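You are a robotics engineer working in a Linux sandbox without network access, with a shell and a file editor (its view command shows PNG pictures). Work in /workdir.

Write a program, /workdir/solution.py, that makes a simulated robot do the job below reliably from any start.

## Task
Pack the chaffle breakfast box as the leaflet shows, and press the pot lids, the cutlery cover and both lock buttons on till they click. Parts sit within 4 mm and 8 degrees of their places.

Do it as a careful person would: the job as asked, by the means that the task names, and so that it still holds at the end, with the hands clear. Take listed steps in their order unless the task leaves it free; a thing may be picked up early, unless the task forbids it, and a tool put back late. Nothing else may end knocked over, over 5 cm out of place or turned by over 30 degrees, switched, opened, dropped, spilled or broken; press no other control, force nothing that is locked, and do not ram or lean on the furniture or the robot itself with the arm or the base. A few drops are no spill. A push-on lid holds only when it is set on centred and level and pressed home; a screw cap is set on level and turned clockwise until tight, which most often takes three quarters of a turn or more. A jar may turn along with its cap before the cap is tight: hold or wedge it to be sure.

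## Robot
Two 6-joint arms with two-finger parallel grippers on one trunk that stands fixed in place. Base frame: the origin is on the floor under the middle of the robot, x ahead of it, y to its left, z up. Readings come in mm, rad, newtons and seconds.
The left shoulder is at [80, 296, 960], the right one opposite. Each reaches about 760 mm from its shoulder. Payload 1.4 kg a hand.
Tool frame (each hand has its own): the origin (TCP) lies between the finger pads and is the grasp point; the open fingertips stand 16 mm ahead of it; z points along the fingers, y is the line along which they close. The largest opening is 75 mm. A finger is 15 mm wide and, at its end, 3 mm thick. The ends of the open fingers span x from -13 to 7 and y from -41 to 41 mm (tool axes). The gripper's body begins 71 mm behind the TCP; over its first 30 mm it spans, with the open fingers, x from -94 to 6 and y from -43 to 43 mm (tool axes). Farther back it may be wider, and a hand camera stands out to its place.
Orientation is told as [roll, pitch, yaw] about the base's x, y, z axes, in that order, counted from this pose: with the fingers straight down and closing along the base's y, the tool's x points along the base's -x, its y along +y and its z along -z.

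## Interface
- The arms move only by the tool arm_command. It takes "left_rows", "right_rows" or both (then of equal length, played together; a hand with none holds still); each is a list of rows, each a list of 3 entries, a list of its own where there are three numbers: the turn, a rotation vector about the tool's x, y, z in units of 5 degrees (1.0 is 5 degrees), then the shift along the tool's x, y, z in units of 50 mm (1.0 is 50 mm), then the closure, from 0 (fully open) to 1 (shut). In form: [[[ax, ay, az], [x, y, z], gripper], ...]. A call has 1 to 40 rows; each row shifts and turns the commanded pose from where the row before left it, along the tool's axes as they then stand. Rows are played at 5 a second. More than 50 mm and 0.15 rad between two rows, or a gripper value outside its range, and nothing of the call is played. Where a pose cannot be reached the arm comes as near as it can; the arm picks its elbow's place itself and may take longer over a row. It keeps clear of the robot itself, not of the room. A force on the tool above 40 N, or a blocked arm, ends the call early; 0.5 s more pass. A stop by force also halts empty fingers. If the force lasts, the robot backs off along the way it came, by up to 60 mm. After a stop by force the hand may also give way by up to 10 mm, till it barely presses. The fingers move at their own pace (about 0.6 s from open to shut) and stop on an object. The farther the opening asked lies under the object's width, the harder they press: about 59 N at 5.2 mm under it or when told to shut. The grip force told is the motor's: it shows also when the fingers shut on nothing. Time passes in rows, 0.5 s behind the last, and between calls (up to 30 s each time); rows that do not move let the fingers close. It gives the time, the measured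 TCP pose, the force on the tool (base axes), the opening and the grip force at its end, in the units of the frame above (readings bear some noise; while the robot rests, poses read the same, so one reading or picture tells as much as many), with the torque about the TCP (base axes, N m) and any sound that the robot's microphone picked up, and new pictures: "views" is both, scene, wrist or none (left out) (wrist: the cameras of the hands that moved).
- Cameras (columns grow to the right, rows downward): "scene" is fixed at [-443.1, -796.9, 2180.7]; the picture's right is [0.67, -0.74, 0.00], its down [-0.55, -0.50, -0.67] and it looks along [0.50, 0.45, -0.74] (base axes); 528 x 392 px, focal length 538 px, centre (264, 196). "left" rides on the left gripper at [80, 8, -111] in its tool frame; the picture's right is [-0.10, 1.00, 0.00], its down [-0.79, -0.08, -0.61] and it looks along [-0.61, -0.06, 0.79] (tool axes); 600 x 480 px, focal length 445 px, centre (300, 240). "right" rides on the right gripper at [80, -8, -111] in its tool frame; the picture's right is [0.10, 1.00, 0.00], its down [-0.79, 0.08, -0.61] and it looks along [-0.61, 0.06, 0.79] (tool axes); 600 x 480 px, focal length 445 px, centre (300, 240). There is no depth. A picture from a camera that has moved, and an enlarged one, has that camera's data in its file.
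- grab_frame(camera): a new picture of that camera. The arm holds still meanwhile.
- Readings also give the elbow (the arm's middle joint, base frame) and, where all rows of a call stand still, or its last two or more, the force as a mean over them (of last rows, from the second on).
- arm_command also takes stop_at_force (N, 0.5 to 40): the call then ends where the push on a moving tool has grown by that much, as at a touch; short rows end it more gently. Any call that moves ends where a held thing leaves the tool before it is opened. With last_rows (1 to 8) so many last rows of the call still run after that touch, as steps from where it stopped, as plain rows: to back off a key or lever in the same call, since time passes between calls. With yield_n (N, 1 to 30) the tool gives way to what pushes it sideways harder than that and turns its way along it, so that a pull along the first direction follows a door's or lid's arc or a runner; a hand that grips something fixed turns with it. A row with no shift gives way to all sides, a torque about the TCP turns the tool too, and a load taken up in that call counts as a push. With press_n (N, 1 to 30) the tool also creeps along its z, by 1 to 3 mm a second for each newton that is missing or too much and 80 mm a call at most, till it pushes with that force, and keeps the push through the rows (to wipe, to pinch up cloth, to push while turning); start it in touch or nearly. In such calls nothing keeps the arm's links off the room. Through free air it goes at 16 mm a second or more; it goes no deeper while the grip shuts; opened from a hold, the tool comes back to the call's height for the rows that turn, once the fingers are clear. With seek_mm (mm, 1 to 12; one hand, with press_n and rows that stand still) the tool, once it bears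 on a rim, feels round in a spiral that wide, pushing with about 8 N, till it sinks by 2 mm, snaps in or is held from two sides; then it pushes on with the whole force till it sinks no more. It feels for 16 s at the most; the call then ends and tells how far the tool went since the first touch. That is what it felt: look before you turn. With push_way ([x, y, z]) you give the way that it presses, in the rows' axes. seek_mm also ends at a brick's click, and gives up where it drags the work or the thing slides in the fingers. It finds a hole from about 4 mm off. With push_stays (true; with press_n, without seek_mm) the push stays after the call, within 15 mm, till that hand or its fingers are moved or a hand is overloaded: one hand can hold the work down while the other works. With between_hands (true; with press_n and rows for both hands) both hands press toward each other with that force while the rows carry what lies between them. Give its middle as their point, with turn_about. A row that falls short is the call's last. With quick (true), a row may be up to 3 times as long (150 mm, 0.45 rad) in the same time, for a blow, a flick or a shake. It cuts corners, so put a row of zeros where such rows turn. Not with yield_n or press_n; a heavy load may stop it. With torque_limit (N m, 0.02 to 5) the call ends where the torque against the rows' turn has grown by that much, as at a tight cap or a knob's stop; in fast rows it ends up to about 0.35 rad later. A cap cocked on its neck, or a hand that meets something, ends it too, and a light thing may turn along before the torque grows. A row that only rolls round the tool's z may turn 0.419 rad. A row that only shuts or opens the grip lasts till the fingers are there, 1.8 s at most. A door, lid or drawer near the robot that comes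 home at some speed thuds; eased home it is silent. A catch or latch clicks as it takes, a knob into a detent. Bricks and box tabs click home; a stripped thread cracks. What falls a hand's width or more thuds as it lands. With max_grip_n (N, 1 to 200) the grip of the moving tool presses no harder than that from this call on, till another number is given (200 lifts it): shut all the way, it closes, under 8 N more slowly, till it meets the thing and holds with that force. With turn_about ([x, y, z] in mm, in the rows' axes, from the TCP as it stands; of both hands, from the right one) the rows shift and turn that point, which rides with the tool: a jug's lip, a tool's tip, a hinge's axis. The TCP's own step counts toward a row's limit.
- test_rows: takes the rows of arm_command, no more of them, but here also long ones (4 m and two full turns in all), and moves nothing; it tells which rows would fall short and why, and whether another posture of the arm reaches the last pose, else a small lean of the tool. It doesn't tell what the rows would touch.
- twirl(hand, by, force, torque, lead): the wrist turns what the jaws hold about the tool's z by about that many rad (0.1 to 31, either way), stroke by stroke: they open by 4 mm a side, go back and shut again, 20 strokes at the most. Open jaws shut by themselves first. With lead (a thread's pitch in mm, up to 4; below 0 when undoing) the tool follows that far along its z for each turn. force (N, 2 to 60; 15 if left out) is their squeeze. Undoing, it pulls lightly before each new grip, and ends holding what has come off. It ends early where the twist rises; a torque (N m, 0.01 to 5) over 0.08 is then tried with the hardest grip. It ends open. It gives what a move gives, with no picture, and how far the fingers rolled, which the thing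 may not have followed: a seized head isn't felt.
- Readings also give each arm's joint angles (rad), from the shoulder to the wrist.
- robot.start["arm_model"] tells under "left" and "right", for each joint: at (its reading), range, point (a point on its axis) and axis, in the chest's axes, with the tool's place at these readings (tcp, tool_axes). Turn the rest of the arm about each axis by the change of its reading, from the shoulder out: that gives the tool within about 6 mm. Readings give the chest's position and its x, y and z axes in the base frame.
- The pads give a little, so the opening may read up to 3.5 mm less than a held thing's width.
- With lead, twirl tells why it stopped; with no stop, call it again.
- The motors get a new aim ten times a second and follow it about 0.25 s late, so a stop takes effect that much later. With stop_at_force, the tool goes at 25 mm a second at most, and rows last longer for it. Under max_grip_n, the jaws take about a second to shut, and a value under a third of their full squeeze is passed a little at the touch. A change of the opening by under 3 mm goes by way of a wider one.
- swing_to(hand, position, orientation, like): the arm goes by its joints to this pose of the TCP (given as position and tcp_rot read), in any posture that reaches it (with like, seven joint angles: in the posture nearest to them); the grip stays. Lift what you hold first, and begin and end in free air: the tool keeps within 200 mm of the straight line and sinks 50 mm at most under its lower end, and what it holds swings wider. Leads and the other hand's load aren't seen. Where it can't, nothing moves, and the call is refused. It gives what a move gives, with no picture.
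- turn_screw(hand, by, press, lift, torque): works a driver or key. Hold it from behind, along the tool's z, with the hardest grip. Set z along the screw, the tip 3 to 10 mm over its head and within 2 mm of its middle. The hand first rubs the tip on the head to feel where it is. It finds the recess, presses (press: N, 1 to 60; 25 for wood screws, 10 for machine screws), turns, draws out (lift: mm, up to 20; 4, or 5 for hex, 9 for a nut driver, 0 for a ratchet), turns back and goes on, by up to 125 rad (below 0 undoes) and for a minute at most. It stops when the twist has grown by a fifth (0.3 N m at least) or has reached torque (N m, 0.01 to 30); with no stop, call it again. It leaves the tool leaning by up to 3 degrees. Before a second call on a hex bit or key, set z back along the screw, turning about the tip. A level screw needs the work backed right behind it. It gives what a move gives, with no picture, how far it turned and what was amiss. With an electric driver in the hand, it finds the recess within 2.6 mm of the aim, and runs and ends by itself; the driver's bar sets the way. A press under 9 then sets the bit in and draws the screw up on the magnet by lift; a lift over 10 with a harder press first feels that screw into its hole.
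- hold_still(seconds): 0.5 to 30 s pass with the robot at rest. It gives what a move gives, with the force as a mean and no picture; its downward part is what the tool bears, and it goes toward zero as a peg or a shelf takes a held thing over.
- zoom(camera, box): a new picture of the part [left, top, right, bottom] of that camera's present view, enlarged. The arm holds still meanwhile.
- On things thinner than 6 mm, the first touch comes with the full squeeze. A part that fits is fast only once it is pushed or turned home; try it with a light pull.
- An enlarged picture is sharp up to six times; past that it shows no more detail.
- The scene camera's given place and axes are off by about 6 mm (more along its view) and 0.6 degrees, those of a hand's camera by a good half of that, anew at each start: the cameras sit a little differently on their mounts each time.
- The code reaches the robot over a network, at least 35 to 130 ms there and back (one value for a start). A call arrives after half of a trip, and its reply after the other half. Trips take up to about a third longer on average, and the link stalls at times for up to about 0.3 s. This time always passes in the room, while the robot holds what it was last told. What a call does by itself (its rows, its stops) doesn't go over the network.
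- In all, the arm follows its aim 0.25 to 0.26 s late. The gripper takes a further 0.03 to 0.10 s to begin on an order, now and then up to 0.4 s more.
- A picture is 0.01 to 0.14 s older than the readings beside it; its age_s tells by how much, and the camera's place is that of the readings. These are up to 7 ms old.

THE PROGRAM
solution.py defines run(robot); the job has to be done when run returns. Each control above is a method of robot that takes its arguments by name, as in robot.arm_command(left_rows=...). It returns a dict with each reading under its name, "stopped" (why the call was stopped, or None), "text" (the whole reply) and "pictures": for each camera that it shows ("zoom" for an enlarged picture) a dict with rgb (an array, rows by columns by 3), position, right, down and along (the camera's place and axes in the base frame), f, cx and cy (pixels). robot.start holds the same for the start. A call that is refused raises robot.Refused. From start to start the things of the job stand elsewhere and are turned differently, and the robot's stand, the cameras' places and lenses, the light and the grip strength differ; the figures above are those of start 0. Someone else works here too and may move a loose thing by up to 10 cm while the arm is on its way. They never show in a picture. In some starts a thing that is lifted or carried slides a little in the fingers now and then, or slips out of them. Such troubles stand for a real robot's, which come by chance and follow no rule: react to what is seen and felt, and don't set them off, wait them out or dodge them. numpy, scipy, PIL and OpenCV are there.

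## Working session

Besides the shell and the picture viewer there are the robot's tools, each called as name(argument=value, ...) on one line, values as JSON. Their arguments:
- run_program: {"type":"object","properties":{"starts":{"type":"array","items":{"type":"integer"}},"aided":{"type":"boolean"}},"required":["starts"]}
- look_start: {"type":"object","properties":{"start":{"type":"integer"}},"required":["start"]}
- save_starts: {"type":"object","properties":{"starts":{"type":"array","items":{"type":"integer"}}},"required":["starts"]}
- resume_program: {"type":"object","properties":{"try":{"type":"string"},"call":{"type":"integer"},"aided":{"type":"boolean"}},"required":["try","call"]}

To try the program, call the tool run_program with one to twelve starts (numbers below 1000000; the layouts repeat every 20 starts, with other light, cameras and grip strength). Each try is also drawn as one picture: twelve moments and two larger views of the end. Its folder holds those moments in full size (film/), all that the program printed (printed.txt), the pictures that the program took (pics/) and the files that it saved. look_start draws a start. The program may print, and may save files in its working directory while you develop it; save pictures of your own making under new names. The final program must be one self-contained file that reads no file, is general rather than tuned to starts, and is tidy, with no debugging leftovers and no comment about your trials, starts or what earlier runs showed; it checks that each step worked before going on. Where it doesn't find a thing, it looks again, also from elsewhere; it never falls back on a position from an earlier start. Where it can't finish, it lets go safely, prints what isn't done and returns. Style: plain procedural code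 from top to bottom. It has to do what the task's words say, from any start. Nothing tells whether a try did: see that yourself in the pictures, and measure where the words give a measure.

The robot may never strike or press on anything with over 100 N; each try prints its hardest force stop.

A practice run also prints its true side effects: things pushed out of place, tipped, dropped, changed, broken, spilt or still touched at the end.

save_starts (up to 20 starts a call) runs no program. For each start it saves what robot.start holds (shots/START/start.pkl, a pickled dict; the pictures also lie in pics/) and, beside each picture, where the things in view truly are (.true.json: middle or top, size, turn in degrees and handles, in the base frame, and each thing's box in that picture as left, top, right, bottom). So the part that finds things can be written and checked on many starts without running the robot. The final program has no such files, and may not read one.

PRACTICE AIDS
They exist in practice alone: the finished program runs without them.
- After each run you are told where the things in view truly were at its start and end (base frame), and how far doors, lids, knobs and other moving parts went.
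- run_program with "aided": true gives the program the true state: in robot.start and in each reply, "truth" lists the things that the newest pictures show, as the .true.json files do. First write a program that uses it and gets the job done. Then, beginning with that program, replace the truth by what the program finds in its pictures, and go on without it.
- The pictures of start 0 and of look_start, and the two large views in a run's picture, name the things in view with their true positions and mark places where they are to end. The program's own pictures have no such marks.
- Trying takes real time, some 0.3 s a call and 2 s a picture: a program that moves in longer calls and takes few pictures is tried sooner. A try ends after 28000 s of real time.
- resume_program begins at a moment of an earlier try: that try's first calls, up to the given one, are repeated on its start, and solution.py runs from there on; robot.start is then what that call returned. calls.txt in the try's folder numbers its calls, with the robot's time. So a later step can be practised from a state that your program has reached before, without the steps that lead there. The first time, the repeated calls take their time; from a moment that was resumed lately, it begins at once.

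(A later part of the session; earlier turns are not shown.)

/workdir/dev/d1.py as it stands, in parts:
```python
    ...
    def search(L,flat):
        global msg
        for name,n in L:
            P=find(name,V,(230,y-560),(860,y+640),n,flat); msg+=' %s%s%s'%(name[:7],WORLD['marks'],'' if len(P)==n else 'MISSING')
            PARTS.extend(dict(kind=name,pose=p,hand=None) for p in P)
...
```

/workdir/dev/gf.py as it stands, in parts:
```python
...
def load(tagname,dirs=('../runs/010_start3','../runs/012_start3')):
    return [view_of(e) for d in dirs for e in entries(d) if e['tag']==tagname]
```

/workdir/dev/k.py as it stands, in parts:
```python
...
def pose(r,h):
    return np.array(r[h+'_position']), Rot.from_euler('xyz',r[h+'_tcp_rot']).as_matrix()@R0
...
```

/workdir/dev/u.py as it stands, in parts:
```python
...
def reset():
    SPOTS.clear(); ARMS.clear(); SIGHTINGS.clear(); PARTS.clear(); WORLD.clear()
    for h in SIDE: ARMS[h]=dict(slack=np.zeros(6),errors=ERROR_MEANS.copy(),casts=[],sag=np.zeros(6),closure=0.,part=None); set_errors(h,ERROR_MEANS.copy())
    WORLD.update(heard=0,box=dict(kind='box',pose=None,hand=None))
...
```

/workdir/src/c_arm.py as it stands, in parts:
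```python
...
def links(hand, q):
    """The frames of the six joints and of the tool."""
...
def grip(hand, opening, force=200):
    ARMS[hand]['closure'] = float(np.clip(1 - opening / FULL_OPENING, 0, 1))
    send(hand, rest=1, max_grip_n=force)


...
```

```bash
cd /workdir; cat > dev/lg.py <<'E'
import sys,re
d,a,b=sys.argv[1],int(sys.argv[2]),int(sys.argv[3]) if len(sys.argv)>3 else int(sys.argv[2])
on=a<0
for l in open('/workdir/runs/%s/log.txt'%d):
    m=re.search(r'##### STEP (\d+)',l)
    if m: on=a<=int(m[1])<=b
    if on and 'way_down' not in l: print(re.sub(r' +',' ',l.rstrip()).replace('[ ','[').replace(' ]',']').replace('-0. ','0 ').replace('0. ','0 ').replace('0.]','0]')[:int(sys.argv[4]) if len(sys.argv)>4 else 230])
E
python3 dev/lg.py 017_start3 -1 8 | grep -v "^[0-9.]* c[0-9]* p[0-9]* lower" | sed -n '28,200p'
```

```text
 192.3 c137 p44 settle -> [-0.5 0.7 -0.4]
 193.1 c138 p44 lower -> [-3.5] left -3.04 F [-3. -3. 1.] xy [-0.3 0.2]
 196.7 c141 p44 grab right box [550 -45. 779.] mark 9.27 which 1 span 10 lean0 roll0 at [1. -78. 29.] slant [0 0 0 0 0 -0]
 200.9 c144 p45 observe box s0.78 d[1. 0.1 0 -0.2 -0.1 -0.3] warp [-0.1 0 0 0.1 -0.1 -0] truth-mine [0 0 -0.5]
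 207.9 c151 p45 lower -> [36.7 24.4 12.2 0] left -1.24 F [2. 1. 0] xy [0.1 -0.1]
 209.9 c153 p45 grab -> opening 9.60
 216.2 c157 p46 observe box s0.76 d[0.3 -0.4 0 0 0 0] warp [0 0 0 0 0.1 -0] truth-mine [0 0 -0.6]
 217.9 c158 p46 === CHECKPOINT step 0 call 158 cpu 28
 217.9 c158 p46 ##### STEP 0 long divider
 217.9 c158 p46 grab left long divider [630 185. 775.] mark 8.38 which 0 span 11 lean41 roll10 at [14. 0 52.] slant [0 1.9 0 20.2 0 8.7]
 223.5 c161 p47 observe long divider s0.91 d[2.2 -2.3 -1.8 0.1 -0.4 -0.1] warp [-0.5 -0.2 -0.3 0 0 0] truth-mine [1.2 1.5 2.2]
 225.8 c163 p47 settle -> [-0.3 0.2 1.7]
 228.0 c165 p47 lower -> [10.7 0] left 0.36 F [2. -1. 1.] xy [1.1 -0.1]
 230.6 c168 p47 settle -> [0.2 1.1 -1.4]
 232.4 c169 p47 grab -> opening 2.60
 235.8 c173 p48 still_held True slid [-2.1 -0.2 6. 0.6 -3.9 -1.2]
 235.8 c173 p48 set_down left long divider [480 -99. 743.] drop 0.00 lean34 roll1
 246.8 c178 p50 still_held True slid [-0.8 -0.1 -3.6 -0.7 6.2 0.8]
 246.8 c178 p50 observe box s0.79 d[-1.7 0.7 0 0 0 0.3] long divider s0.89 d[0.7 0 0.7 0.1 0 0.1] warp [0.5 -0.6 0.1 0 0 0.1] truth-mine [1.6 -1.6 0.5]
 246.8 c178 p50 recover !!! the long divider has slid in the fingers [2.3, 21.8]
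 246.8 c178 p50 set_down left long divider [481. -97. 743.] drop 0.00 lean40 roll0
 249.6 c181 p52 observe box s0.79 d[0.5 -0.3 0.1 0 0 0.1] long divider s0.89 d[-0.2 0.1 0 0 0 -0] warp [0.4 0.4 0.8 0 0 0] truth-mine [0.6 -0.5 0.4]
 259.5 c190 p52 lower -> [56. 51. 37.4 23.8 10.1 -3.5] left -1.13 F [-1. 2. 2.] xy [-0.6 0.1]
 262.6 c195 p54 observe box s0.77 d[-0.1 -0.8 0 0 0 0.1] long divider s0.98 d[0.9 0.1 -3.4 -0.1 0.3 -0.1] warp [-0.2 0.1 0.2 0 0.1 0.1] truth-mine [-0.3 -1.8 4.4]
 262.6 c195 p54 seat_error -> long divider [-0.2 -0.3 -3.4] 0.39
 262.6 c195 p54 recover !!! the long divider sits 3.4 mm and 0 degrees off [7.0, 21.8]
 262.6 c195 p54 grab right long divider [479. -98. 767.] mark 17.50 which 0 span 3 lean0 roll0 at [4. 0 43.] slant [0 0 0 0 0 -0]
 272.2 c199 p55 observe long divider s0.97 d[-1.5 -2.2 0 0 0 0.2] warp [0.1 -0.2 0.1 0 0 0] truth-mine [1.9 -3.2 4.4]
 275.1 c202 p55 settle -> [0.4 -1.3 -1.1]
 277.4 c204 p55 lower -> [13.8 0] left 0.88 F [1. 1. 0] xy [0.2 0.2]
 280.3 c207 p55 grab -> opening 2.10
 282.4 c209 p56 set_down right long divider [479. -98. 743.] drop 0.00 lean0 roll0
 287.6 c213 p58 observe box s0.77 d[-0.5 0.8 0 0 0 -0.4] long divider s0.96 d[2.2 -2.4 3.2 -2.9 -0.5 0] warp [0.3 -0.9 -0.1 0.1 -0.1 0] truth-mine [2.7 0.1 0.7]
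 292.9 c218 p58 settle -> [-0.2 -0.1 -0.9]
 298.8 c224 p58 lower -> [56. 51. 37.4 23.8 10.1 -3.5] left 3.88 F [0 0 3.] xy [-0.3 0.4]
 300.6 c227 p60 observe box s0.78 d[0.3 0.5 0 0 0 -0.1] long divider s1.00 d[0.2 0.1 0.2 0 -0.1 -0] warp [0.1 -0.3 0.2 0 -0.1 0] truth-mine [2. -0.3 0.4]
 311.7 c238 p60 lower -> [56. 51. 37.4 23.8 10.1 -3.5] left 2.99 F [0 -1. 2.] xy [1.1 1.4]
 314.9 c243 p62 observe box s0.79 d[0.1 -0.4 0 0 0 -0] long divider s0.99 d[1. 0.1 -0.3 -0.2 0 0.1] warp [-0.4 -0.3 -0.5 0 -0.2 0] truth-mine [-0.1 -0.4 1.3]
 314.9 c243 p62 seat_error -> long divider [-0.6 -0.1 -0.3] 0.20
 316.9 c244 p62 === CHECKPOINT step 1 call 244 cpu 39
 316.9 c244 p62 ##### STEP 1 short divider
 316.9 c244 p62 grab left short divider [599. 192. 775.] mark 9.58 which 0 span 9 lean47 roll8 at [10 0 50] slant [0 1.1 0 15.2 0 3.5]
 323.6 c247 p63 observe short divider s0.07 d[0 0 0 0 0 0] warp [0 0 0 0 0 -0] truth-mine [-3.4 7.3 -0.1]
 323.6 c247 p63 find_again -> stand False [599. 192. 752.] -103.28
 323.6 c247 p63 recover !!! the short divider is not where it was [20.0, 6.3]
 323.6 c247 p63 look_for short divider
 334.8 c257 p68 look_for -> [609. 197. 773.] [-0.01 0 1.]
 334.8 c257 p68 grab left short divider [609. 197. 773.] mark 13.74 which 0 span 3 lean58 roll0 at [4. 0 51.] slant [0 0 0 0 0 0]
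 341.1 c260 p69 observe short divider s0.34 d[0 0 0 0 0 0] warp [0 0 0 0 0 0] truth-mine [1.6 -2.3 1.1]
 341.1 c260 p69 find_again -> stand False [599. 192. 752.] -103.28
 341.1 c260 p69 recover !!! the short divider is not where it was [26.7, 6.3]
 341.1 c260 p69 look_for short divider
 355.4 c271 p74 look_for -> [608. 197. 774.] [-0.01 0 1.]
 355.4 c271 p74 grab left short divider [608. 197. 774.] mark 14.09 which 0 span 3 lean55 roll0 at [-4. 0 49.] slant [0 0 0 0 0 0]
 361.7 c274 p75 observe short divider s0.31 d[0 0 0 0 0 0] warp [0 0 0 0 0 -0] truth-mine [1.4 -2.1 0.9]
 361.7 c274 p75 find_again -> stand False [599. 192. 752.] -103.28
 361.7 c274 p75 recover !!! the short divider is not where it was [23.8, 6.3]
 361.7 c274 p75 look_for short divider
 373.0 c284 p80 look_for -> [608. 196. 773.] [0 0 1.]
 373.0 c284 p80 grab left short divider [608. 196. 773.] mark 14.35 which 0 span 5 lean45 roll0 at [-2. 0 45.] slant [0 0.3 0 4.7 0 4.4]
 380.2 c287 p81 observe short divider s0.56 d[0 1. -0.1 -0.1 0 0.1] warp [0 -0.1 0 0 0 0] truth-mine [1.3 -1.2 1.4]
 384.8 c291 p81 lower -> [12.3 0] left -0.76 F [7. -2. -0] xy [-0.2 0.7]
 386.6 c293 p81 grab -> opening 2.00
 388.6 c295 p82 set_down left short divider [526. -41. 743.] drop 0.00 lean45 roll0
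 396.9 c299 p84 observe box s0.79 d[-0.5 0.5 0 0 0 -0] short divider s0.87 d[-0.1 -0.5 2. -0.2 -0.7 -0.1] warp [0.4 0.3 0.7 0 0 -0] truth-mine [0.7 -0.1 -0.2]
 406.3 c308 p84 lower -> [56. 51. 37.4 23.8 10.1 -3.5] left 0.15 F [-2. 0 1.] xy [0.8 -0.6]
 409.7 c313 p86 observe box s0.77 d[0.2 0.1 0 0 0 0] short divider s0.95 d[-0.4 -0.7 -2.3 0.3 0 0.2] warp [0.8 0.1 0.4 0 0.2 0] truth-mine [2.1 0.8 3.3]
 409.7 c313 p86 seat_error -> short divider [-0.9 0.4 -2.3] 0.34
 411.9 c314 p86 === CHECKPOINT step 2 call 314 cpu 58
 411.9 c314 p86 ##### STEP 2 short divider
 411.9 c314 p86 grab left short divider [568. 199. 775.] mark 10.59 which 0 span 11 lean50 roll1 at [-25. 0 49.] slant [0 0.9 0 15.1 0 13.4]
 419.5 c317 p87 observe short divider s0.01 d[0 0 0 0 0 0] warp [0 0 0 0 0 0] truth-mine [-18.2 12.4 -0]
 419.5 c317 p87 find_again -> stand False [599. 192. 752.] -103.28
 419.5 c317 p87 recover !!! the short divider is not where it was [35.7, 6.3]
 419.5 c317 p87 look_for short divider
 430.6 c327 p92 look_for -> [580 218. 774.] [0.01 0.13 0.99]
 430.6 c327 p92 grab right short divider [580 218. 774.] mark 7.85 which 0 span 4 lean58 roll6 at [21. 0 54.] slant [0 -0.3 0 -3.7 0 0.3]
 437.8 c330 p93 observe short divider s0.16 d[0 0 0 0 0 0] warp [0 0 0 0 0 -0] truth-mine [0.2 -0.5 0.9]
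 437.8 c330 p93 find_again -> stand False [599. 192. 752.] -103.28
 437.8 c330 p93 recover !!! the short divider is not where it was [35.7, 27.0]
 437.8 c330 p93 look_for short divider
 448.7 c340 p98 look_for -> [581. 218. 773.] [0 -0.12 0.99]
 448.7 c340 p98 grab left short divider [581. 218. 773.] mark 12.34 which 0 span 3 lean53 roll7 at [20 0 40] slant [0 0 0 0 0 0]
 460.8 c344 p99 observe short divider s0.24 d[0 0 0 0 0 0] warp [0 0 0 0 0 0] truth-mine [-0.3 -0.8 1.8]
 460.8 c344 p99 find_again -> stand False [599. 192. 752.] -103.28
 460.8 c344 p99 recover !!! the short divider is not where it was [22.2, 27.0]
 460.8 c344 p99 look_for short divider
 474.1 c354 p104 look_for -> [580 218. 774.] [-0.01 -0.14 0.99]
 474.1 c354 p104 grab left short divider [580 218. 774.] mark 10.24 which 0 span 3 lean54 roll8 at [20 0 46.] slant [0 0 0 0 0 0]
 481.1 c357 p105 observe short divider s0.22 d[0 0 0 0 0 0] warp [0 0 0 0 0 -0] truth-mine [0.4 -0.4 0.9]
 481.1 c357 p105 find_again -> stand False [599. 192. 752.] -103.28
 481.1 c357 p105 GIVING UP STEP 2 the short divider is not where it was
 483.5 c358 p105 === CHECKPOINT step 3 call 358 cpu 74
 483.5 c358 p105 ##### STEP 3 sausage
 483.5 c358 p105 grab right sausage [338. 299. 750] mark 8.92 which 0 span 20 lean1 roll0 at [3. 0 25.] slant [0 0 0 0 0 0]
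 495.5 c362 p106 observe sausage s0.96 d[-0.9 0.5 0 0 0.1 -0.1] warp [-0.1 0 0 0 0 0] truth-mine [0.8 -1.7 -0.4]
 499.0 c365 p106 lower -> [9.6 0] left 1.99 F [1. 1. 1.] xy [-0.7 1.7]
 502.1 c368 p106 grab -> opening 19.00
 503.6 c370 p107 set_down right sausage [419. -155. 743.] drop 8.00 lean13 roll13
 512.3 c374 p109 observe box s0.77 d[0 -0.7 0 0 0 0.1] sausage s0.99 d[1.2 -0.1 0.2 0 -0.2 0.5] warp [0 -0.3 -0.4 0 -0.2 0] truth-mine [-0.3 0.5 1.8]
 518.7 c379 p109 lower -> [8.] left 6.74 F [0 0 1.] xy [-0.1 -0.1]
 521.4 c383 p111 observe box s0.72 d[0.2 0.1 0 0 0 0.1] sausage s0.82 d[-0.3 0.5 -1.2 -0.1 0 -0.2] warp [-0.1 -0.3 0 0 -0.1 0] truth-mine [0.7 0.9 2.1]
 521.4 c383 p111 seat_error -> sausage [-0.8 0 -1.] 1.33
 523.4 c384 p111 === CHECKPOINT step 4 call 384 cpu 80
 523.4 c384 p111 ##### STEP 4 sausage
 523.4 c384 p111 grab left sausage [539. 423. 750] mark 12.40 which 0 span 20 lean21 roll0 at [-29. 0 23.] slant [0 0 0 0 0 0]
 531.9 c387 p112 observe sausage s0.98 d[-0.1 -0.1 0.4 -0.1 0.5 0.1] warp [0 0 0.1 0 0 0] truth-mine [1. -3.1 -1.2]
 536.2 c391 p112 lower -> [7.5 0] left 2.60 F [0 -1. 2.] xy [2. 0.2]
 539.7 c394 p112 grab -> opening 19.20
 541.2 c396 p113 set_down left sausage [457. -154. 744.] drop 6.22 lean27 roll17
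 554.6 c401 p115 observe box s0.73 d[-0.3 1. 0 0 0 -0.2] sausage s0.97 d[0.6 0.3 -0.9 -0.2 0.1 1.2] warp [0.5 -0.3 0.3 0 0 0] truth-mine [0.1 0.5 0.7]
 559.2 c404 p115 lower -> [6.2] left 5.64 F [5. -6. -1.] xy [0.1 0.4]
 563.7 c409 p117 observe box s0.67 d[0.4 -1. 0 0 0 0.2] sausage s0.82 d[0.1 -0.1 -0.3 0.1 -0.8 -3.8] warp [1.1 0.2 0.3 0.1 -0.1 0] truth-mine [0.4 -0.1 1.4]
 563.7 c409 p117 seat_error -> sausage [0.8 0.6 -0.3] 4.32
 565.7 c410 p117 === CHECKPOINT step 5 call 410 cpu 84
 565.7 c410 p117 ##### STEP 5 ice pack
 565.7 c410 p117 grab left ice pack [785. 371. 766.] mark -0.04 which 0 span 51 lean64 roll40 at [-5. 0 35.] slant [0 -7.2 0 -52.6 0 3.3]
 571.8 c413 p118 observe ice pack s0.99 d[2.9 -1.3 0 0.1 0 -0.9] warp [0.1 0.2 0 0 0 -0] truth-mine [-3.2 -2.8 -1.2]
 574.1 c415 p118 settle -> [0.1 0.1 1.9]
 578.2 c419 p118 lower -> [39.8 26.5 13.3 0] left 2.21 F [9. 2. -3.] xy [0.6 0.1]
 579.0 c421 p118 TEXT stopped in row 1 (left hand): the held thing left the tool; the commanded pose is now the measured one
 583.8 c422 p118 recover !!! the left arm stopped: stopped in row 1 (left hand): the held thing left the tool; the commanded pose is now the measured one [23.9, 24.1]
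 585.5 c423 p118 grab left ice pack [785. 368. 766.] mark 0.02 which 0 span 51 lean64 roll40 at [0 0 35.] slant [0 -7.2 0 -52.4 0 4.4]
 589.1 c426 p119 observe ice pack s0.01 d[0 0 0 0 0 0] warp [0 0 0 0 0 0] truth-mine [-10.7 11.4 -1.2]
 589.1 c426 p119 find_again -> ice pack True [795. 380 767.] -41.30
 589.1 c426 p119 recover !!! the ice pack is not where it was [72.6, 24.1]
 589.1 c426 p119 grab left ice pack [795. 380 767.] mark -0.19 which 0 span 29 lean62 roll19 at [-43. 0 48.] slant [0 -5.1 0 -26. 0 5.8]
 593.4 c429 p120 observe ice pack s0.95 d[1.7 1.4 0.3 0 0 -0.2] warp [0.6 -0.3 0.2 0 0.1 0] truth-mine [1.1 -1.3 -2.]
 596.3 c432 p120 settle -> [0 0 -1.7]
 598.5 c434 p120 lower -> [12.7 0] left 1.07 F [0 -1. 0] xy [0.4 -0.5]
 603.9 c438 p120 grab -> opening 24.60
 607.7 c442 p121 still_held True slid [1.5 0.2 5.7 1.7 0 -2.2]
 607.7 c442 p121 set_down left ice pack [543. -40 743.] drop 16.78 lean58 roll3
 607.7 c443 p121 TEXT stopped in row 9 (left hand): the held thing left the tool; the commanded pose is now the measured one
 611.5 c444 p121 recover !!! the left arm stopped: stopped in row 9 (left hand): the held thing left the tool; the commanded pose is now the measured one [0.3, 24.1]
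 614.1 c446 p121 look_for ice pack
 625.6 c456 p126 look_for -> [784. 248. 767.] [0 0 1.]
 625.6 c456 p126 grab left ice pack [784. 248. 767.] mark 8.60 which 0 span 23 lean64 roll0 at [-34. 0 50] slant [0 0 0 0 0 0]
 631.0 c459 p127 observe ice pack s0.86 d[-5.6 -1.2 0.1 0 0.2 0.1] warp [0 0.1 0.4 0 -0.1 0] truth-mine [1.2 -1.1 -1.2]
 631.0 c459 p127 GIVING UP STEP 5 the ice pack has shifted
 632.4 c460 p127 === CHECKPOINT step 6 call 460 cpu 93
 632.4 c460 p127 ##### STEP 6 chaffle
 632.4 c460 p127 grab left chaffle [357. 360 766.] mark 13.54 which 0 span 13 lean32 roll1 at [22. 0 40] slant [0 0 0 0 0 0]
 637.4 c463 p128 observe chaffle s0.92 d[-1.2 -0.6 0.7 0.1 0 0.1] warp [0.2 0 0.1 0 0 0] truth-mine [1.1 -5.4 1.]
 642.6 c468 p128 lower -> [12.3 0] left 0.63 F [-1. 0 1.] xy [0.2 0.5]
 645.2 c470 p128 grab -> opening 12.30
 646.8 c472 p129 still_held True slid [1.4 0.3 2.2 0.2 10.2 -0.7]
 646.8 c472 p129 set_down left chaffle [504. -41. 743.] drop 3.79 lean37 roll1
 652.2 c476 p131 still_held True slid [1.1 -0.4 4.7 0.1 8.5 0.6]
 652.2 c476 p131 observe box s0.80 d[-0.9 0.6 0 0 0 0] chaffle s0.93 d[0.2 -0.1 0.5 0 -0.1 -0] warp [0 -0.6 0.2 0.1 0 0.1] truth-mine [-1.3 -1.6 1.9]
 652.2 c476 p131 recover !!! the chaffle has slid in the fingers [12.1, 24.1]
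 652.2 c476 p131 set_down left chaffle [505. -40 743.] drop 0.00 lean45 roll0
 655.0 c479 p133 observe box s0.79 d[-0.2 -0.2 0 0 0 -0.1] chaffle s0.92 d[0.8 0.1 0.4 0.2 0 -0.1] warp [0.6 -0.5 0.2 0.1 0.1 -0] truth-mine [-1.5 -0.7 0.4]
 662.2 c485 p133 settle -> [1.6 -0.4 2.]
 665.1 c488 p133 lower -> [13. 8. -3.5] left -1.03 F [-2. 0 2.] xy [0.2 -0.1]
 668.5 c493 p135 observe box s0.82 d[0.7 -0.1 0 0 0 -0.1] chaffle s0.93 d[-0.4 -0.8 -0.5 -0.3 0.7 -0.4] warp [1. 0 0 0 0.1 -0] truth-mine [0.7 -0.8 1.4]
 668.5 c493 p135 seat_error -> chaffle [0.7 0.6 -0.6] 0.84
 670.9 c494 p135 === CHECKPOINT step 7 call 494 cpu 100
 670.9 c494 p135 ##### STEP 7 chaffle
 670.9 c494 p135 grab right chaffle [358. 105. 763.] mark 16.94 which 0 span 13 lean8 roll0 at [-5. 0 36.] slant [0 0 0 0 0 0]
 679.3 c498 p136 observe chaffle s0.99 d[0.9 -1.2 -1.6 0.3 0 -0.3] warp [0 0.1 -0.4 0 0 -0] truth-mine [0.7 -1.2 0.9]
 683.6 c502 p136 lower -> [13.8 0] left 0.86 F [1. 1. 1.] xy [0.5 -0.1]
 686.4 c504 p136 grab -> opening 12.30
 687.9 c506 p137 still_held True slid [4.1 0 2.1 -0.4 -7.3 0.1]
 687.9 c506 p137 set_down right chaffle [477. -42. 743.] drop 0.00 lean1 roll0
 699.5 c511 p139 observe box s0.82 d[-0.4 0.7 0 0 0 0.3] chaffle s0.93 d[-0.2 -0.2 -0.3 -0.1 0.2 -0.1] warp [0 0 0 0 0 0] truth-mine [0.5 4.1 4.1]
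 709.0 c513 p139 TEXT right hand out of reach, approached as far as the arm can: row 25 (row 25: the arm would meet the other arm; short by 6.0 mm and 0.035 rad) | the right upper arm leant on something, up to 6 N q [0.545, 0.843,
 715.4 c514 p139 recover !!! the right arm stopped: out of reach [17.1, 12.3]
 716.9 c515 p139 set_down right chaffle [477. -42. 743.] drop 0.00 lean1 roll0
 716.9 c516 p139 TEXT right hand out of reach, approached as far as the arm can: row 1 (row 1: the arm would meet the other arm; short by 11.0 mm and 0.052 rad) | the right upper arm leant on something, up to 6 N q [0.546, 0.845, 
 718.9 c517 p139 recover !!! the right arm stopped: out of reach [17.1, 12.3]
 718.9 c517 p139 set_down right chaffle [477. -42. 743.] drop 0.00 lean1 roll0
 718.9 c518 p139 TEXT right hand out of reach, approached as far as the arm can: row 1 (row 1: the arm would meet the other arm; short by 24.0 mm and 0.105 rad) | the right forearm leant on something, up to 7 N q [0.546, 0.846, 0.
```

```bash
cd /workdir
f() { python3 dev/lg.py $1 $2 $3 ${4:-170} | grep -v "settle ->\|CHECKPOINT\|look_for short\|seat_err"; }; echo S9; f 017_start9 1 1 | head -16; echo S0; f 017_start0 0 0 | head -18; echo S2; f 017_start2 0 0 | head -14; echo S17; f 017_start17 1 1 | head -12; grep -h "TEXT" runs/017_start*/log.txt | grep -v "out of reach\|left the tool" | sed 's/^.*TEXT//' | sed 's/[0-9]\+/N/g' | cut -c1-150 | sort | uniq -c | sort -rn | head -20
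```

```text
S9
 184.7 c128 p44 ##### STEP 1 short divider
 184.7 c128 p44 grab right short divider [626. -108. 775.] mark 12.23 which 0 span 8 lean34 roll0 at [4. 0 55.] slant [0 1.5 0 10.2 0 14.9]
 194.2 c132 p45 observe short divider s0.10 d[0 0 0 0 0 0] warp [0 0 0 0 0 0] truth-mine [-1.3 4.4 0.6]
 194.2 c132 p45 find_again -> stand False [626. -108. 752.] -113.24
 194.2 c132 p45 recover !!! the short divider is not where it was [75.3, 22.6]
 295.1 c206 p82 recover !!! the short divider is not to be seen [75.3, 22.6]
 339.4 c238 p98 look_for -> [634. -109. 774.] [-0.02 -0.07 1.]
 339.4 c238 p98 grab left short divider [634. -109. 774.] mark -5.24 which 0 span 14 lean59 roll16 at [-53. 0 33.] slant [0 -9.7 0 -52.9 0 -15.1]
 345.2 c241 p99 observe short divider s0.89 d[-0.6 0 -0.7 -0.5 -0.3 0.1] warp [-0.2 0 -0.1 0 0 0] truth-mine [-2.3 -3.9 2.1]
 348.8 c244 p99 lower -> [25. 12.5 0] left 24.59 F [0 0 1.] xy [4.7 -1.7]
 348.8 c244 p99 recover !!! the fingers met something beside the short divider [30.6, 22.6]
 350.1 c245 p99 grab right short divider [634. -108. 773.] mark 7.16 which 0 span 3 lean45 roll5 at [24. 0 52.] slant [0 0 0 0 0 -0]
 360.7 c249 p100 observe short divider s0.64 d[0.9 -0.7 -0.8 -0.7 -0.1 -0.7] warp [-0.2 0 -0.1 0 0 -0] truth-mine [-2.8 -3.1 2.9]
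 366.3 c254 p100 lower -> [9.6 0] left 0.21 F [8. 1. -0] xy [0.6 0.9]
 369.9 c258 p100 grab -> opening 2.20
 371.4 c260 p101 still_held True slid [-3.2 0 -0.3 0 2.3 -0.1]
S0
 255.1 c181 p48 ##### STEP 0 long divider
 255.1 c181 p48 grab left long divider [720 254. 775.] mark 6.89 which 0 span 14 lean54 roll9 at [57. 0 53.] slant [0 2.5 0 26.6 0 10.1]
 260.1 c184 p49 observe long divider s0.99 d[-0.3 -1.4 -0.3 0 0 -0] warp [-0.1 -0.1 0 0 0 -0] truth-mine [2.1 -0.2 0.2]
 265.5 c189 p49 lower -> [8.5 0] left -1.34 F [-4. 1. 0] xy [-0.5 1.3]
 269.0 c191 p49 grab -> opening 2.60
 272.6 c195 p50 still_held True slid [-3. 0.3 -0.1 0.1 0.1 0.1]
 272.6 c195 p50 set_down left long divider [416. -68. 743.] drop 0.00 lean51 roll0
 277.0 c197 p50 TEXT stopped in row 9 (left hand): the held thing left the tool; the commanded pose is now the measured one
 280.3 c198 p50 recover !!! the left arm stopped: stopped in row 9 (left hand): the held thing left the tool; the commanded pose is now the measured one [0.1, 21.7]
 280.3 c198 p50 set_down left long divider [416. -68. 743.] drop 0.00 lean51 roll0
 287.7 c202 p52 still_held False slid [0 0 0 0 0 0]
 289.5 c203 p52 recover !!! the long divider is not in the left hand [18.1, 21.7]
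 290.8 c204 p52 look_for long divider
 307.6 c215 p57 look_for -> [615. 76. 741.] [0 1. -0]
 307.6 c215 p57 recover !!! no hand can get hold of the long divider [18.1, 21.7]
 307.6 c215 p57 GIVING UP STEP 0 no hand can get hold of the long divider
S2
 240.0 c175 p52 ##### STEP 0 long divider
 240.0 c175 p52 grab left long divider [743. 159. 775.] mark 3.46 which 0 span 19 lean63 roll5 at [-37. 0 57.] slant [0 -5.4 0 -42.5 0 -17.]
 245.2 c178 p53 observe long divider s1.00 d[0.5 -1.2 -0.4 0 -0.1 -0.2] warp [-0.1 0.1 0 0 0 0] truth-mine [-2.2 0.1 0.4]
 248.6 c181 p53 lower -> [0] left 4.96 F [-3. 1. 1.] xy [1. -0.4]
 252.7 c184 p53 grab -> opening 0.00
 255.9 c188 p54 still_held False slid [0 0 0 0 0 0]
 257.1 c189 p54 recover !!! the long divider is not in the left hand [18.0, 21.9]
 258.3 c190 p54 look_for long divider
 271.5 c200 p59 look_for -> [763. 161. 767.] [0 0 1.]
 271.5 c200 p59 grab left long divider [763. 161. 767.] mark 1.87 which 0 span 15 lean62 roll0 at [-74. 0 44.] slant [0 -6.3 0 -39.8 0 -21.3]
 277.2 c203 p60 observe long divider s0.13 d[0 0 0 0 0 0] warp [0 0 0 0 0 -0] truth-mine [-0.8 -10.4 7.8]
 277.2 c203 p60 find_again -> long divider True [830 118. 768.] -76.02
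 277.2 c203 p60 recover !!! the long divider is not where it was [44.2, 21.9]
 277.2 c203 p60 recover !!! no hand can get hold of the long divider [44.2, 21.9]
S17
 175.0 c128 p42 ##### STEP 1 short divider
 175.0 c128 p42 grab right short divider [577. 126. 775.] mark 9.51 which 0 span 9 lean61 roll6 at [-3. 0 51.] slant [0 0.7 0 14. 0 1.1]
 184.4 c132 p43 observe short divider s0.30 d[0 0 0 0 0 0] warp [0 0 0 0 0 0] truth-mine [-7.4 -11.5 0.4]
 184.4 c132 p43 find_again -> stand False [577. 126. 752.] -88.08
 184.4 c132 p43 recover !!! the short divider is not where it was [5.9, 17.8]
 196.1 c142 p48 look_for -> [590 117. 769.] [0.02 -0.02 1.]
 196.1 c142 p48 grab right short divider [590 117. 769.] mark 7.19 which 0 span 14 lean57 roll22 at [-26. 0 47.] slant [0 1.3 0 23.4 0 -8.2]
 201.0 c145 p49 observe short divider s0.42 d[1.5 0.2 1.3 0.3 0 0.7] warp [0.4 0.1 0.1 0 0 -0] truth-mine [-0.3 1.4 5.3]
 205.9 c150 p49 lower -> [18.8 9.4 0] left 19.06 F [-1. -1. 2.] xy [3.8 1.3]
 205.9 c150 p49 recover !!! the fingers met something beside the short divider [5.9, 37.9]
 207.2 c151 p49 grab right short divider [590 119. 770] mark 7.31 which 0 span 12 lean58 roll24 at [-19. 0 50] slant [0 2.1 0 23.6 0 -10.6]
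 211.1 c154 p50 observe short divider s0.23 d[0 0 0 0 0 0] warp [0 0 0 0 0 0] truth-mine [-0.3 1.4 5.3]
    455  stops so far: N
     12  heard: thud
      9  stops so far: N | stopped in row N (right hand): the arm was blocked; the commanded pose is now the measured one
      8  heard: thud, thud
      4  heard: thud, thud, thud
      4  heard: snap
      2  heard: thud, thud, thud, thud | stops so far: N
      2  heard: thud, thud, thud, thud
      2  heard: thud, thud | stops so far: N
      2  heard: thud | stops so far: N
      2  heard: snap | stops so far: N
      1  heard: thud, thud, thud | stops so far: N
```

```bash
cd /workdir && cat dev/mont.py; cat > dev/dm.py <<'E'
import sys,cv2,numpy as np
ims=[]
for a in sys.argv[1:]:
    d,ns=a.split(':')
    for n in ns.split(','):
        im=cv2.imread('/workdir/runs/%s/dbg/%03d.jpg'%(d,int(n)))
        if im is None: print('none',d,n); continue
        im=cv2.resize(im,(480,384),interpolation=cv2.INTER_AREA); cv2.putText(im,d[-6:]+':'+n,(4,16),0,0.55,(0,255,255),2); ims.append(im)
c=3 if len(ims)!=4 else 2
while len(ims)%c: ims.append(0*ims[0])
cv2.imwrite('/tmp/m.png',np.vstack([np.hstack(ims[i:i+c]) for i in range(0,len(ims),c)]))
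E
python3 dev/dm.py 017_start3:62,68,92,98,128,136
```

```text
import sys,glob
from PIL import Image, ImageDraw
def mont(files,out,cols=3,rot=True,scale=1.0):
    ims=[Image.open(f).convert('RGB') if isinstance(f,str) else Image.fromarray(f) for f in files]
    if rot: ims=[i.rotate(180) if i.size!=(528,392) else i for i in ims]
    ims=[i.resize((int(i.width*scale),int(i.height*scale)),Image.LANCZOS) for i in ims]
    w=max(i.width for i in ims); h=max(i.height for i in ims)
    W=Image.new('RGB',(w*min(cols,len(ims)),h*((len(ims)+cols-1)//cols)))
    for k,i in enumerate(ims):
        W.paste(i,((k%cols)*w,(k//cols)*h))
        ImageDraw.Draw(W).text(((k%cols)*w+3,(k//cols)*h+3),files[k].split('/')[-1] if isinstance(files[k],str) else str(k),fill=(255,0,255))
    W.save(out)
if __name__=='__main__':
    d=sys.argv[1]; cols=int(sys.argv[2]); sc=float(sys.argv[3])
    fs=[]
    for n in sys.argv[4:]: fs+=sorted(glob.glob(f'{d}/{n}*.png')+glob.glob(f'{d}/{n}*.jpg'))
    mont(fs,'/tmp/m.png',cols,scale=sc)
```

View /tmp/m.png

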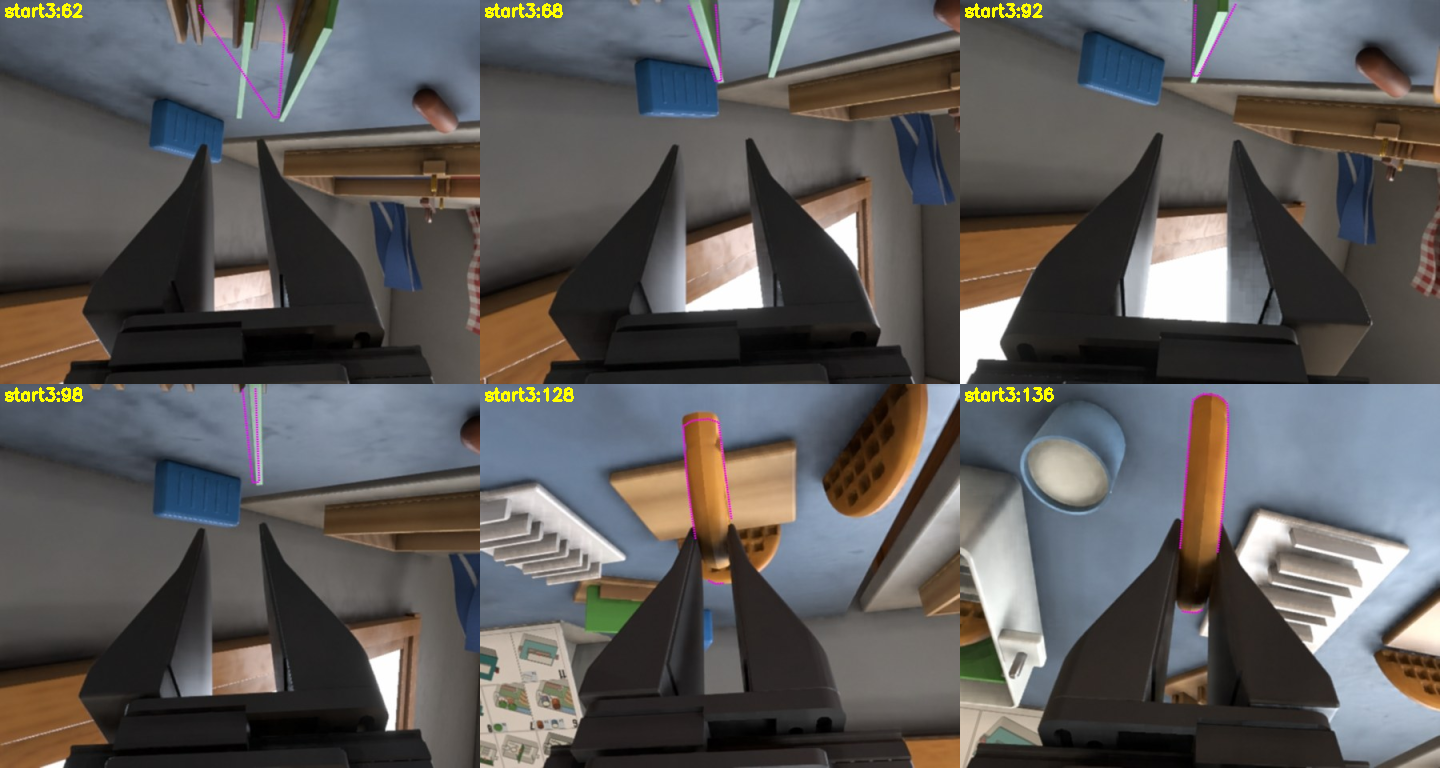

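```bash
cd /workdir
f() { python3 dev/lg.py $1 $2 $3 ${4:-190} | grep -v "settle ->\|CHECKPOINT\|look_for short\|stops so far: [0-9]*$"; }; echo S17; f 017_start17 12 13 | head -26;  echo S0; f 017_start0 12 12 | head -14; echo S7; f 017_start7 12 12 260| head -8; echo S9;  f 017_start9 12 12 | head -16; grep -h "TEXT" runs/017_start*/log.txt | grep "out of reach" | sed 's/^.*TEXT//;s/ q \[.*//' | sed 's/[0-9.]\+/N/g' | cut -c55-210 | sort | uniq -c | sort -rn | head
```

```text
S17
 920.9 c713 p154 ##### STEP 12 pot lid
 920.9 c713 p154 grab right pot lid [298. -205. 745.] mark 15.72 which 0 span 45 lean7 roll0 at [6. 0 17.] slant [0 0 0 0 0 0]
 925.2 c716 p155 observe pot lid s0.99 d[0.8 0.4 -0.5 0.1 0 1.] warp [-0.2 -0.1 -1.2 0 -0.1 0] truth-mine [111.6 30.5 0.5]
 929.3 c720 p155 lower -> [0] left 1.45 F [-3. -1. 6.] xy [-1.3 -0.6]
 933.1 c724 p155 grab -> opening 43.50
 934.6 c726 p156 set_down right pot lid [449. -132. 773.] drop 0.00 lean7 roll0
 940.2 c730 p158 observe box s0.77 d[0 -0.3 0 0 0 -0] syrup pot s0.94 d[-0.3 -0.5 0.1 0 0 0] pot lid s0.99 d[0.5 0.2 0.3 0.7 0.4 0.2] warp [-0.2 0 0 0 0 -0]
 946.6 c737 p158 TEXT heard: snap
 947.4 c737 p158 lower -> [7. 2. -3.5] left 0.73 F [0 -1. 5.] xy [0.8 1.3]
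 947.4 c737 p158 press right
 956.8 c744 p158 press -> False [1.4 2. 1.1]
 960.2 c749 p160 observe box s0.76 d[-0.4 -0.1 0 0 0 -0.1] syrup pot s0.80 d[-0.1 0.2 0 0 0 -0.1] pot lid s0.95 d[0.3 -0.3 1.3 1.2 0.3 -0.3] warp [0.3 -0.1 0.4 -0.1 0 -0]
 960.2 c749 p160 seat_error -> pot lid [0.1 -0.3 1.3] 1.30
 962.5 c750 p160 ##### STEP 13 pot lid
 962.5 c750 p160 grab right pot lid [268. -94. 745.] mark 15.72 which 0 span 45 lean0 roll0 at [1. 0 17.] slant [0 0 0 0 0 0]
 970.2 c753 p161 observe pot lid s0.97 d[-0.2 -1.1 -0.4 0 0 0.9] warp [-0.1 -0.1 -1.1 0 0 0] truth-mine [-0.2 -1. 0.8]
 974.2 c757 p161 lower -> [0] left 0.42 F [1. 1. 2.] xy [1. -0.2]
 976.5 c759 p161 grab -> opening 43.50
 977.9 c761 p162 set_down right pot lid [449. -78. 773.] drop 0.00 lean0 roll0
 990.1 c767 p164 observe box s0.83 d[-0.2 -0.9 0 0.1 0 0.3] cheese pot s0.63 d[0.2 0.1 0 0 0 0] pot lid s0.96 d[-1.1 0.3 -0.1 -0.5 -0.5 0.1] warp [0 0 0 0 0 0] truth-mine [-0.7 -2.2 2.1]
 999.5 c769 p164 TEXT right hand out of reach, approached as far as the arm can: row 3 (row 3: the arm would meet the other arm; short by 3.0 mm and 0.0 rad) q [0.419, 0.794, 0.0, 1.414, 0.9
1001.6 c770 p164 recover !!! the right arm stopped: out of reach [22.2, 43.5]
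1002.9 c771 p164 set_down right pot lid [449. -78. 773.] drop 0.00 lean1 roll0
1004.1 c774 p166 observe box s0.83 d[0.6 0.9 0 0 0 -0.1] cheese pot s0.76 d[-0.1 -0.4 -0.2 0 0 -0.1] pot lid s0.96 d[0.4 -0.5 1. -0.6 -0.6 0] warp [-0.9 0.4 -0.1 0.1 0 -0.1]
1004.1 c775 p166 TEXT right hand out of reach, approached as far as the arm can: row 3 (row 3: the arm would meet the other arm; short by 8.0 mm and 0.0 rad) q [0.421, 0.792, 0.0, 1.361, 0.9
1007.3 c776 p166 recover !!! the right arm stopped: out of reach [22.2, 43.5]
S0
1036.0 c720 p156 ##### STEP 12 pot lid
1036.0 c720 p156 grab right pot lid [375. -470 745.] mark 15.70 which 0 span 45 lean1 roll0 at [-1. 0 18.] slant [0 0 0 0 0 0]
1040.8 c723 p157 observe pot lid s0.94 d[-0.5 0.1 -0.2 0 0 0.2] warp [0 0 -0.5 0 0 0]
1045.2 c727 p157 lower -> [0] left -0.42 F [0 0 0] xy [-0.1 -0.1]
1047.7 c729 p157 grab -> opening 43.60
1049.3 c731 p158 set_down right pot lid [451. -103. 773.] drop 0.00 lean2 roll0
1059.6 c736 p160 observe box s0.70 d[-0.5 0 0 0 0 0.1] syrup pot s0.88 d[-0.7 -0.3 0 0 0.1 -0] pot lid s0.85 d[0.5 -0.1 0.6 0.2 0.4 0] warp [0 -0.1 0.1 0 -0.1 -0.1]
1068.7 c745 p160 TEXT heard: snap
1069.6 c745 p160 lower -> [7. 2. -3.5] left 1.03 F [0 0 2.] xy [-0.2 0.6]
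1069.6 c745 p160 press right
1080.0 c752 p160 press -> False [-0.1 0 0.7]
1083.6 c757 p162 observe box s0.71 d[-0.6 1.1 -0.1 0 0 -0] syrup pot s0.69 d[1.2 -0.1 0.4 0 0 0] pot lid s0.93 d[-2. 0.3 1.4 0.1 -0.8 -1.7] warp [-0.2 0.1 0.5 0.1 -0.1 -0.1]
1083.6 c757 p162 seat_error -> pot lid [0.1 3.3 1.1] 1.14
1083.6 c757 p162 recover !!! the pot lid sits 3.5 mm and 1 degrees off [60.5, 49.4]
S7
 734.3 c574 p126 ##### STEP 12 pot lid
 734.3 c574 p126 grab right pot lid [358. -212. 745.] mark 15.18 which 0 span 45 lean9 roll0 at [-2. 0 18.] slant [0 0 0 0 0 0]
 738.7 c577 p127 observe pot lid s0.94 d[0.5 0.4 -0.2 0 0 -0.3] warp [0.1 0 -0.5 0 0 -0] truth-mine [-0.2 -0.4 0.4]
 741.1 c579 p127 lower -> [0] left -0.98 F [-1. 0 1.] xy [0.1 0.1]
 743.5 c581 p127 grab -> opening 43.50
 745.0 c583 p128 set_down right pot lid [523. -25. 773.] drop 0.00 lean9 roll0
 758.0 c588 p130 observe box s0.76 d[0.1 0.4 0 -0.1 0 -0.2] syrup pot s0.78 d[-0.1 -0.3 0.1 0 0 0] pot lid s1.00 d[0.4 -1.3 1.2 -0.9 -0.4 -0.1] warp [0 0.3 -0.3 0.1 0 -0]
 762.0 c591 p130 lower -> [7. 2. -3.5] left 7.95 F [0 0 2.] xy [1.1 0.2]
S9
1188.2 c941 p218 ##### STEP 12 pot lid
1188.2 c941 p218 grab right pot lid [365. -252. 745.] mark 15.42 which 0 span 45 lean10 roll0 at [2. 0 17.] slant [0 0 0 0 0 0]
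1197.1 c945 p219 observe pot lid s0.92 d[0.4 -1.9 -0.4 0 0 -0.2] warp [0 0 -0.9 0 0 -0]
1200.4 c948 p219 lower -> [0] left 0.27 F [0 -1. 1.] xy [0.9 0.5]
1204.5 c952 p219 grab -> opening 44.00
1206.0 c954 p220 set_down right pot lid [543. -372. 772.] drop 0.00 lean10 roll0
1213.9 c958 p222 observe box s0.73 d[-0.7 0.8 0 0 0 -0.1] syrup pot s0.76 d[0.8 1.6 0.1 0.1 0 0.2] pot lid s0.70 d[0.1 0.6 0.4 0.5 0 0.2] warp [0.5 -0.9 -0.4 0.1 -0.1 0.1]
1223.3 c967 p222 lower -> [7. 2. -3.5] left 2.82 F [-5. 1. 4.] xy [0.9 -1.]
1223.3 c967 p222 press right
1223.3 c968 p222 TEXT heard: snap
1233.9 c974 p222 press -> False [39.1 -8.6 96.5]
1236.6 c976 p222 TEXT heard: thud
1244.6 c980 p224 observe box s0.80 d[0.9 -0.4 0 0 0 0.2] syrup pot s1.00 d[0 0 0 0 0 0] pot lid s0.12 d[0 0 0 0 0 0] warp [0 0.1 -0.2 -0.1 0 -0]
1244.6 c980 p224 seat_error -> pot lid [0 0 -0] 1.62
1244.6 c980 p224 recover !!! the pot lid is not in its seat [22.4, 49.1]
1244.6 c980 p224 look_for pot lid
     12  can: row N (row N: the arm would meet the other arm; short by N mm and N rad)
     11 can: row N (row N: the arm would meet the other arm; short by N mm and N rad)
      3  can: row N (row N: the arm would meet the other arm; short by N mm and N rad) | the right forearm leant on something, up to N N
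      2  can: row N (row N: the arm would meet the other arm; short by N mm and N rad) | the right upper arm leant on something, up to N N
```

```bash
cd /workdir && cat > /tmp/a.py <<'E'
import sys; sys.path.insert(0,'/workdir/dev')
from u import *
def sends(d):
    out=[]
    with open('runs/%s/sends.pkl'%d,'rb') as f:
        while True:
            try: out.append(pickle.load(f))
            except EOFError: return out
reset()
if __name__=='__main__':
  for d in ('017_start9','017_start7'):
    S=sends(d); k=[i for i,s in enumerate(S) if s[6]=='press'][0]
    for s in S[k-3:k+9]+S[k+40:k+42]:
        h,q0,a0,a,q,F=s[:6]; print(s[6],s[7],'aim-q',np.degrees(a-q).round(1),'q',links(h,q)[6][:3,3].round(1),'aim',links(h,a)[6][:3,3].round(1),F.round())
    print(q)
E
python3 /tmp/a.py; python3 dev/lg.py 017_start7 12 12 260 | sed -n '9,16p'
```

```text
slide lower aim-q [-0.2  0.4 -0.3  0.4 -0.2 -0.2] q [ 547.  -372.5  799.3] aim [ 546.1 -373.2  797.4] [-4.  0.  0.]
slide lower aim-q [-0.1  0.9 -0.8  0.6 -0.2 -0.4] q [ 546.7 -372.8  796.5] aim [ 546.3 -373.3  792.6] [ 0. -0.  1.]
slide lower aim-q [-0.   0.8 -0.  -0.8 -0.3 -0.3] q [ 547.8 -374.1  795.9] aim [ 549.2 -373.7  789.5] [-5.  1.  4.]
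press g aim-q [-0.2  2.5  0.5  1.  -0.8 -0.1] q [ 546.7 -372.6  794.6] aim [ 532.5 -370.1  772.4] [ 1. -0.  6.]
press g aim-q [-0.1  3.9  1.7  0.6 -1.2  0. ] q [ 546.7 -373.   793. ] aim [ 522.6 -366.9  754.5] [ 2. -1. 12.]
press g aim-q [-0.   5.8  2.3  0.7 -1.7 -0.1] q [ 545.9 -373.3  792.1] aim [ 511.4 -364.1  736.8] [-1.  0. 16.]
press g aim-q [-0.   7.4  3.2  0.4 -2.2  0.1] q [ 545.9 -373.1  790.6] aim [ 500.7 -361.1  720.5] [-3.  0. 21.]
press g aim-q [-0.   8.8  4.3 -0.3 -2.5  0.1] q [ 544.3 -372.3  788.2] aim [ 489.  -357.9  704. ] [-2. -0. 25.]
press g aim-q [-0.  10.3  4.6 -0.5 -3.  -0. ] q [ 542.5 -372.1  782.5] aim [ 478.9 -355.1  687.3] [ 0.  0. 29.]
slide press aim-q [-0.7 10.1  3.1 -0.3 -2.8  0. ] q [ 583.  -379.8  890.5] aim [ 548.5 -373.1  787.5] [12. -1.  0.]
slide set_down aim-q [-1.6 11.8  1.3  1.1 -3.6 -0.5] q [ 557.6 -371.1  995.7] aim [ 545.3 -372.4  889.4] [-11.   1.  -6.]
grip let_go aim-q [-1.5 11.8  0.9  1.6 -3.4 -0.5] q [ 558.3 -371.5  994.6] aim [ 545.3 -372.4  889.4] [3. 0. 2.]
travel look_from aim-q [ 1.7 13.3 -2.3  3.   4.7  0.6] q [ 409.8 -509.3 1064.6] aim [ 416.8 -515.1  979.6] [ 2. -1.  0.]
travel look_from aim-q [ 2.4 13.2 -3.1  3.3  6.5  0.5] q [ 442.9 -560.6 1120.3] aim [ 460.2 -571.8 1021.7] [-2.  3. -2.]
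[-0.78  0.49  0.8   1.31  1.26  1.01]
slide settle aim-q [-0.1  0.4  0.1 -0.3  0.2  0.2] q [519.2 -20.5 810.3] aim [520.  -22.5 805.9] [-5. -2.  0.]
slide lower aim-q [-0.   0.4  0.2 -0.3  0.1 -0.1] q [520. -20. 805.] aim [519.1 -21.  799.9] [2. 0. 4.]
slide lower aim-q [-0.   0.7  1.  -1.2  0.1  0. ] q [520.1 -19.8 805. ] aim [519.  -21.1 794.9] [-0. -0.  2.]
press g aim-q [0.  2.2 1.8 0.2 2.3 0.1] q [519.1 -20.9 803.7] aim [507.2 -33.2 773.3] [1. 1. 7.]
press g aim-q [-0.1  4.3  2.1  0.4  4.1  0. ] q [516.3 -21.  801.6] aim [497.8 -42.9 750.4] [-2. -1. 10.]
press g aim-q [0.  5.9 2.3 1.5 5.7 0.2] q [517.7 -21.2 794.9] aim [489.2 -52.  727.8] [ 4.  2. 15.]
press g aim-q [-0.1  8.4  3.1  1.1  7.3  0.2] q [516.6 -20.7 792.9] aim [477.6 -62.3 701.3] [-1. -2. 21.]
press g aim-q [0.2 9.8 4.6 0.3 9.2 0.4] q [516.6 -22.8 790.2] aim [467.2 -72.8 680.5] [ 1.  1. 28.]
slide rise aim-q [-0.2 -0.8 -0.1  0.1 -0.1 -0.1] q [518.4 -18.  834.3] aim [520.7 -18.8 841.7] [ 6.  2. -2.]
travel set_down aim-q [-0.1 -0.4 -0.1 -0.1 -0.1  0. ] q [519.2 -22.2 836.4] aim [520.8 -22.  840.6] [ 3.  1. -2.]
slide settle aim-q [ 0.1  0.4 -0.5 -0.   0.1  0.1] q [518.4 -23.5 807.2] aim [519.4 -22.6 805.7] [-2. -1.  1.]
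slide settle aim-q [ 0.3 -0.2 -0.1 -0.5 -0.2  0.2] q [519.2 -23.3 811. ] aim [520.4 -19.5 813.8] [ 2.  1. -2.]
slide settle aim-q [-0.1 -0.5 -0.  -0.1 -0.1 -0.1] q [517.4 -18.3 809. ] aim [519.3 -18.  814.2] [-1. -1. -2.]
slide settle aim-q [-0.2 -0.5 -0.3  0.1 -0.1 -0. ] q [515.5 -18.9 808.8] aim [518.4 -19.4 814.4] [ 1. -0. -3.]
[0.43 1.09 0.9  1.1  1.43 1.89]
 762.0 c591 p130 press right
 765.2 c594 p130 TEXT heard: snap
 770.4 c597 p130 TEXT stops so far: 1 | stopped in row 5 (right hand): the arm was blocked; the commanded pose is now the measured one
 772.8 c598 p130 recover !!! the right arm stopped: stopped in row 5 (right hand): the arm was blocked; the commanded pose is now the measured one [16.3, 43.5]
 772.8 c599 p130 TEXT stops so far: 1
 774.0 c599 p130 set_down right pot lid [523. -26. 773.] drop 0.00 lean8 roll0
 774.0 c600 p130 TEXT stops so far: 1
 775.3 c602 p132 observe box s0.76 d[-0.9 -0.3 0 -0.1 0 0.1] syrup pot s0.43 d[-0.2 -0.7 -0.1 0 0 0.1] pot lid s0.97 d[0 -0.2 0.5 -0.4 -0.1 -0] warp [-0.7 0.5 0 0 0 0]
```

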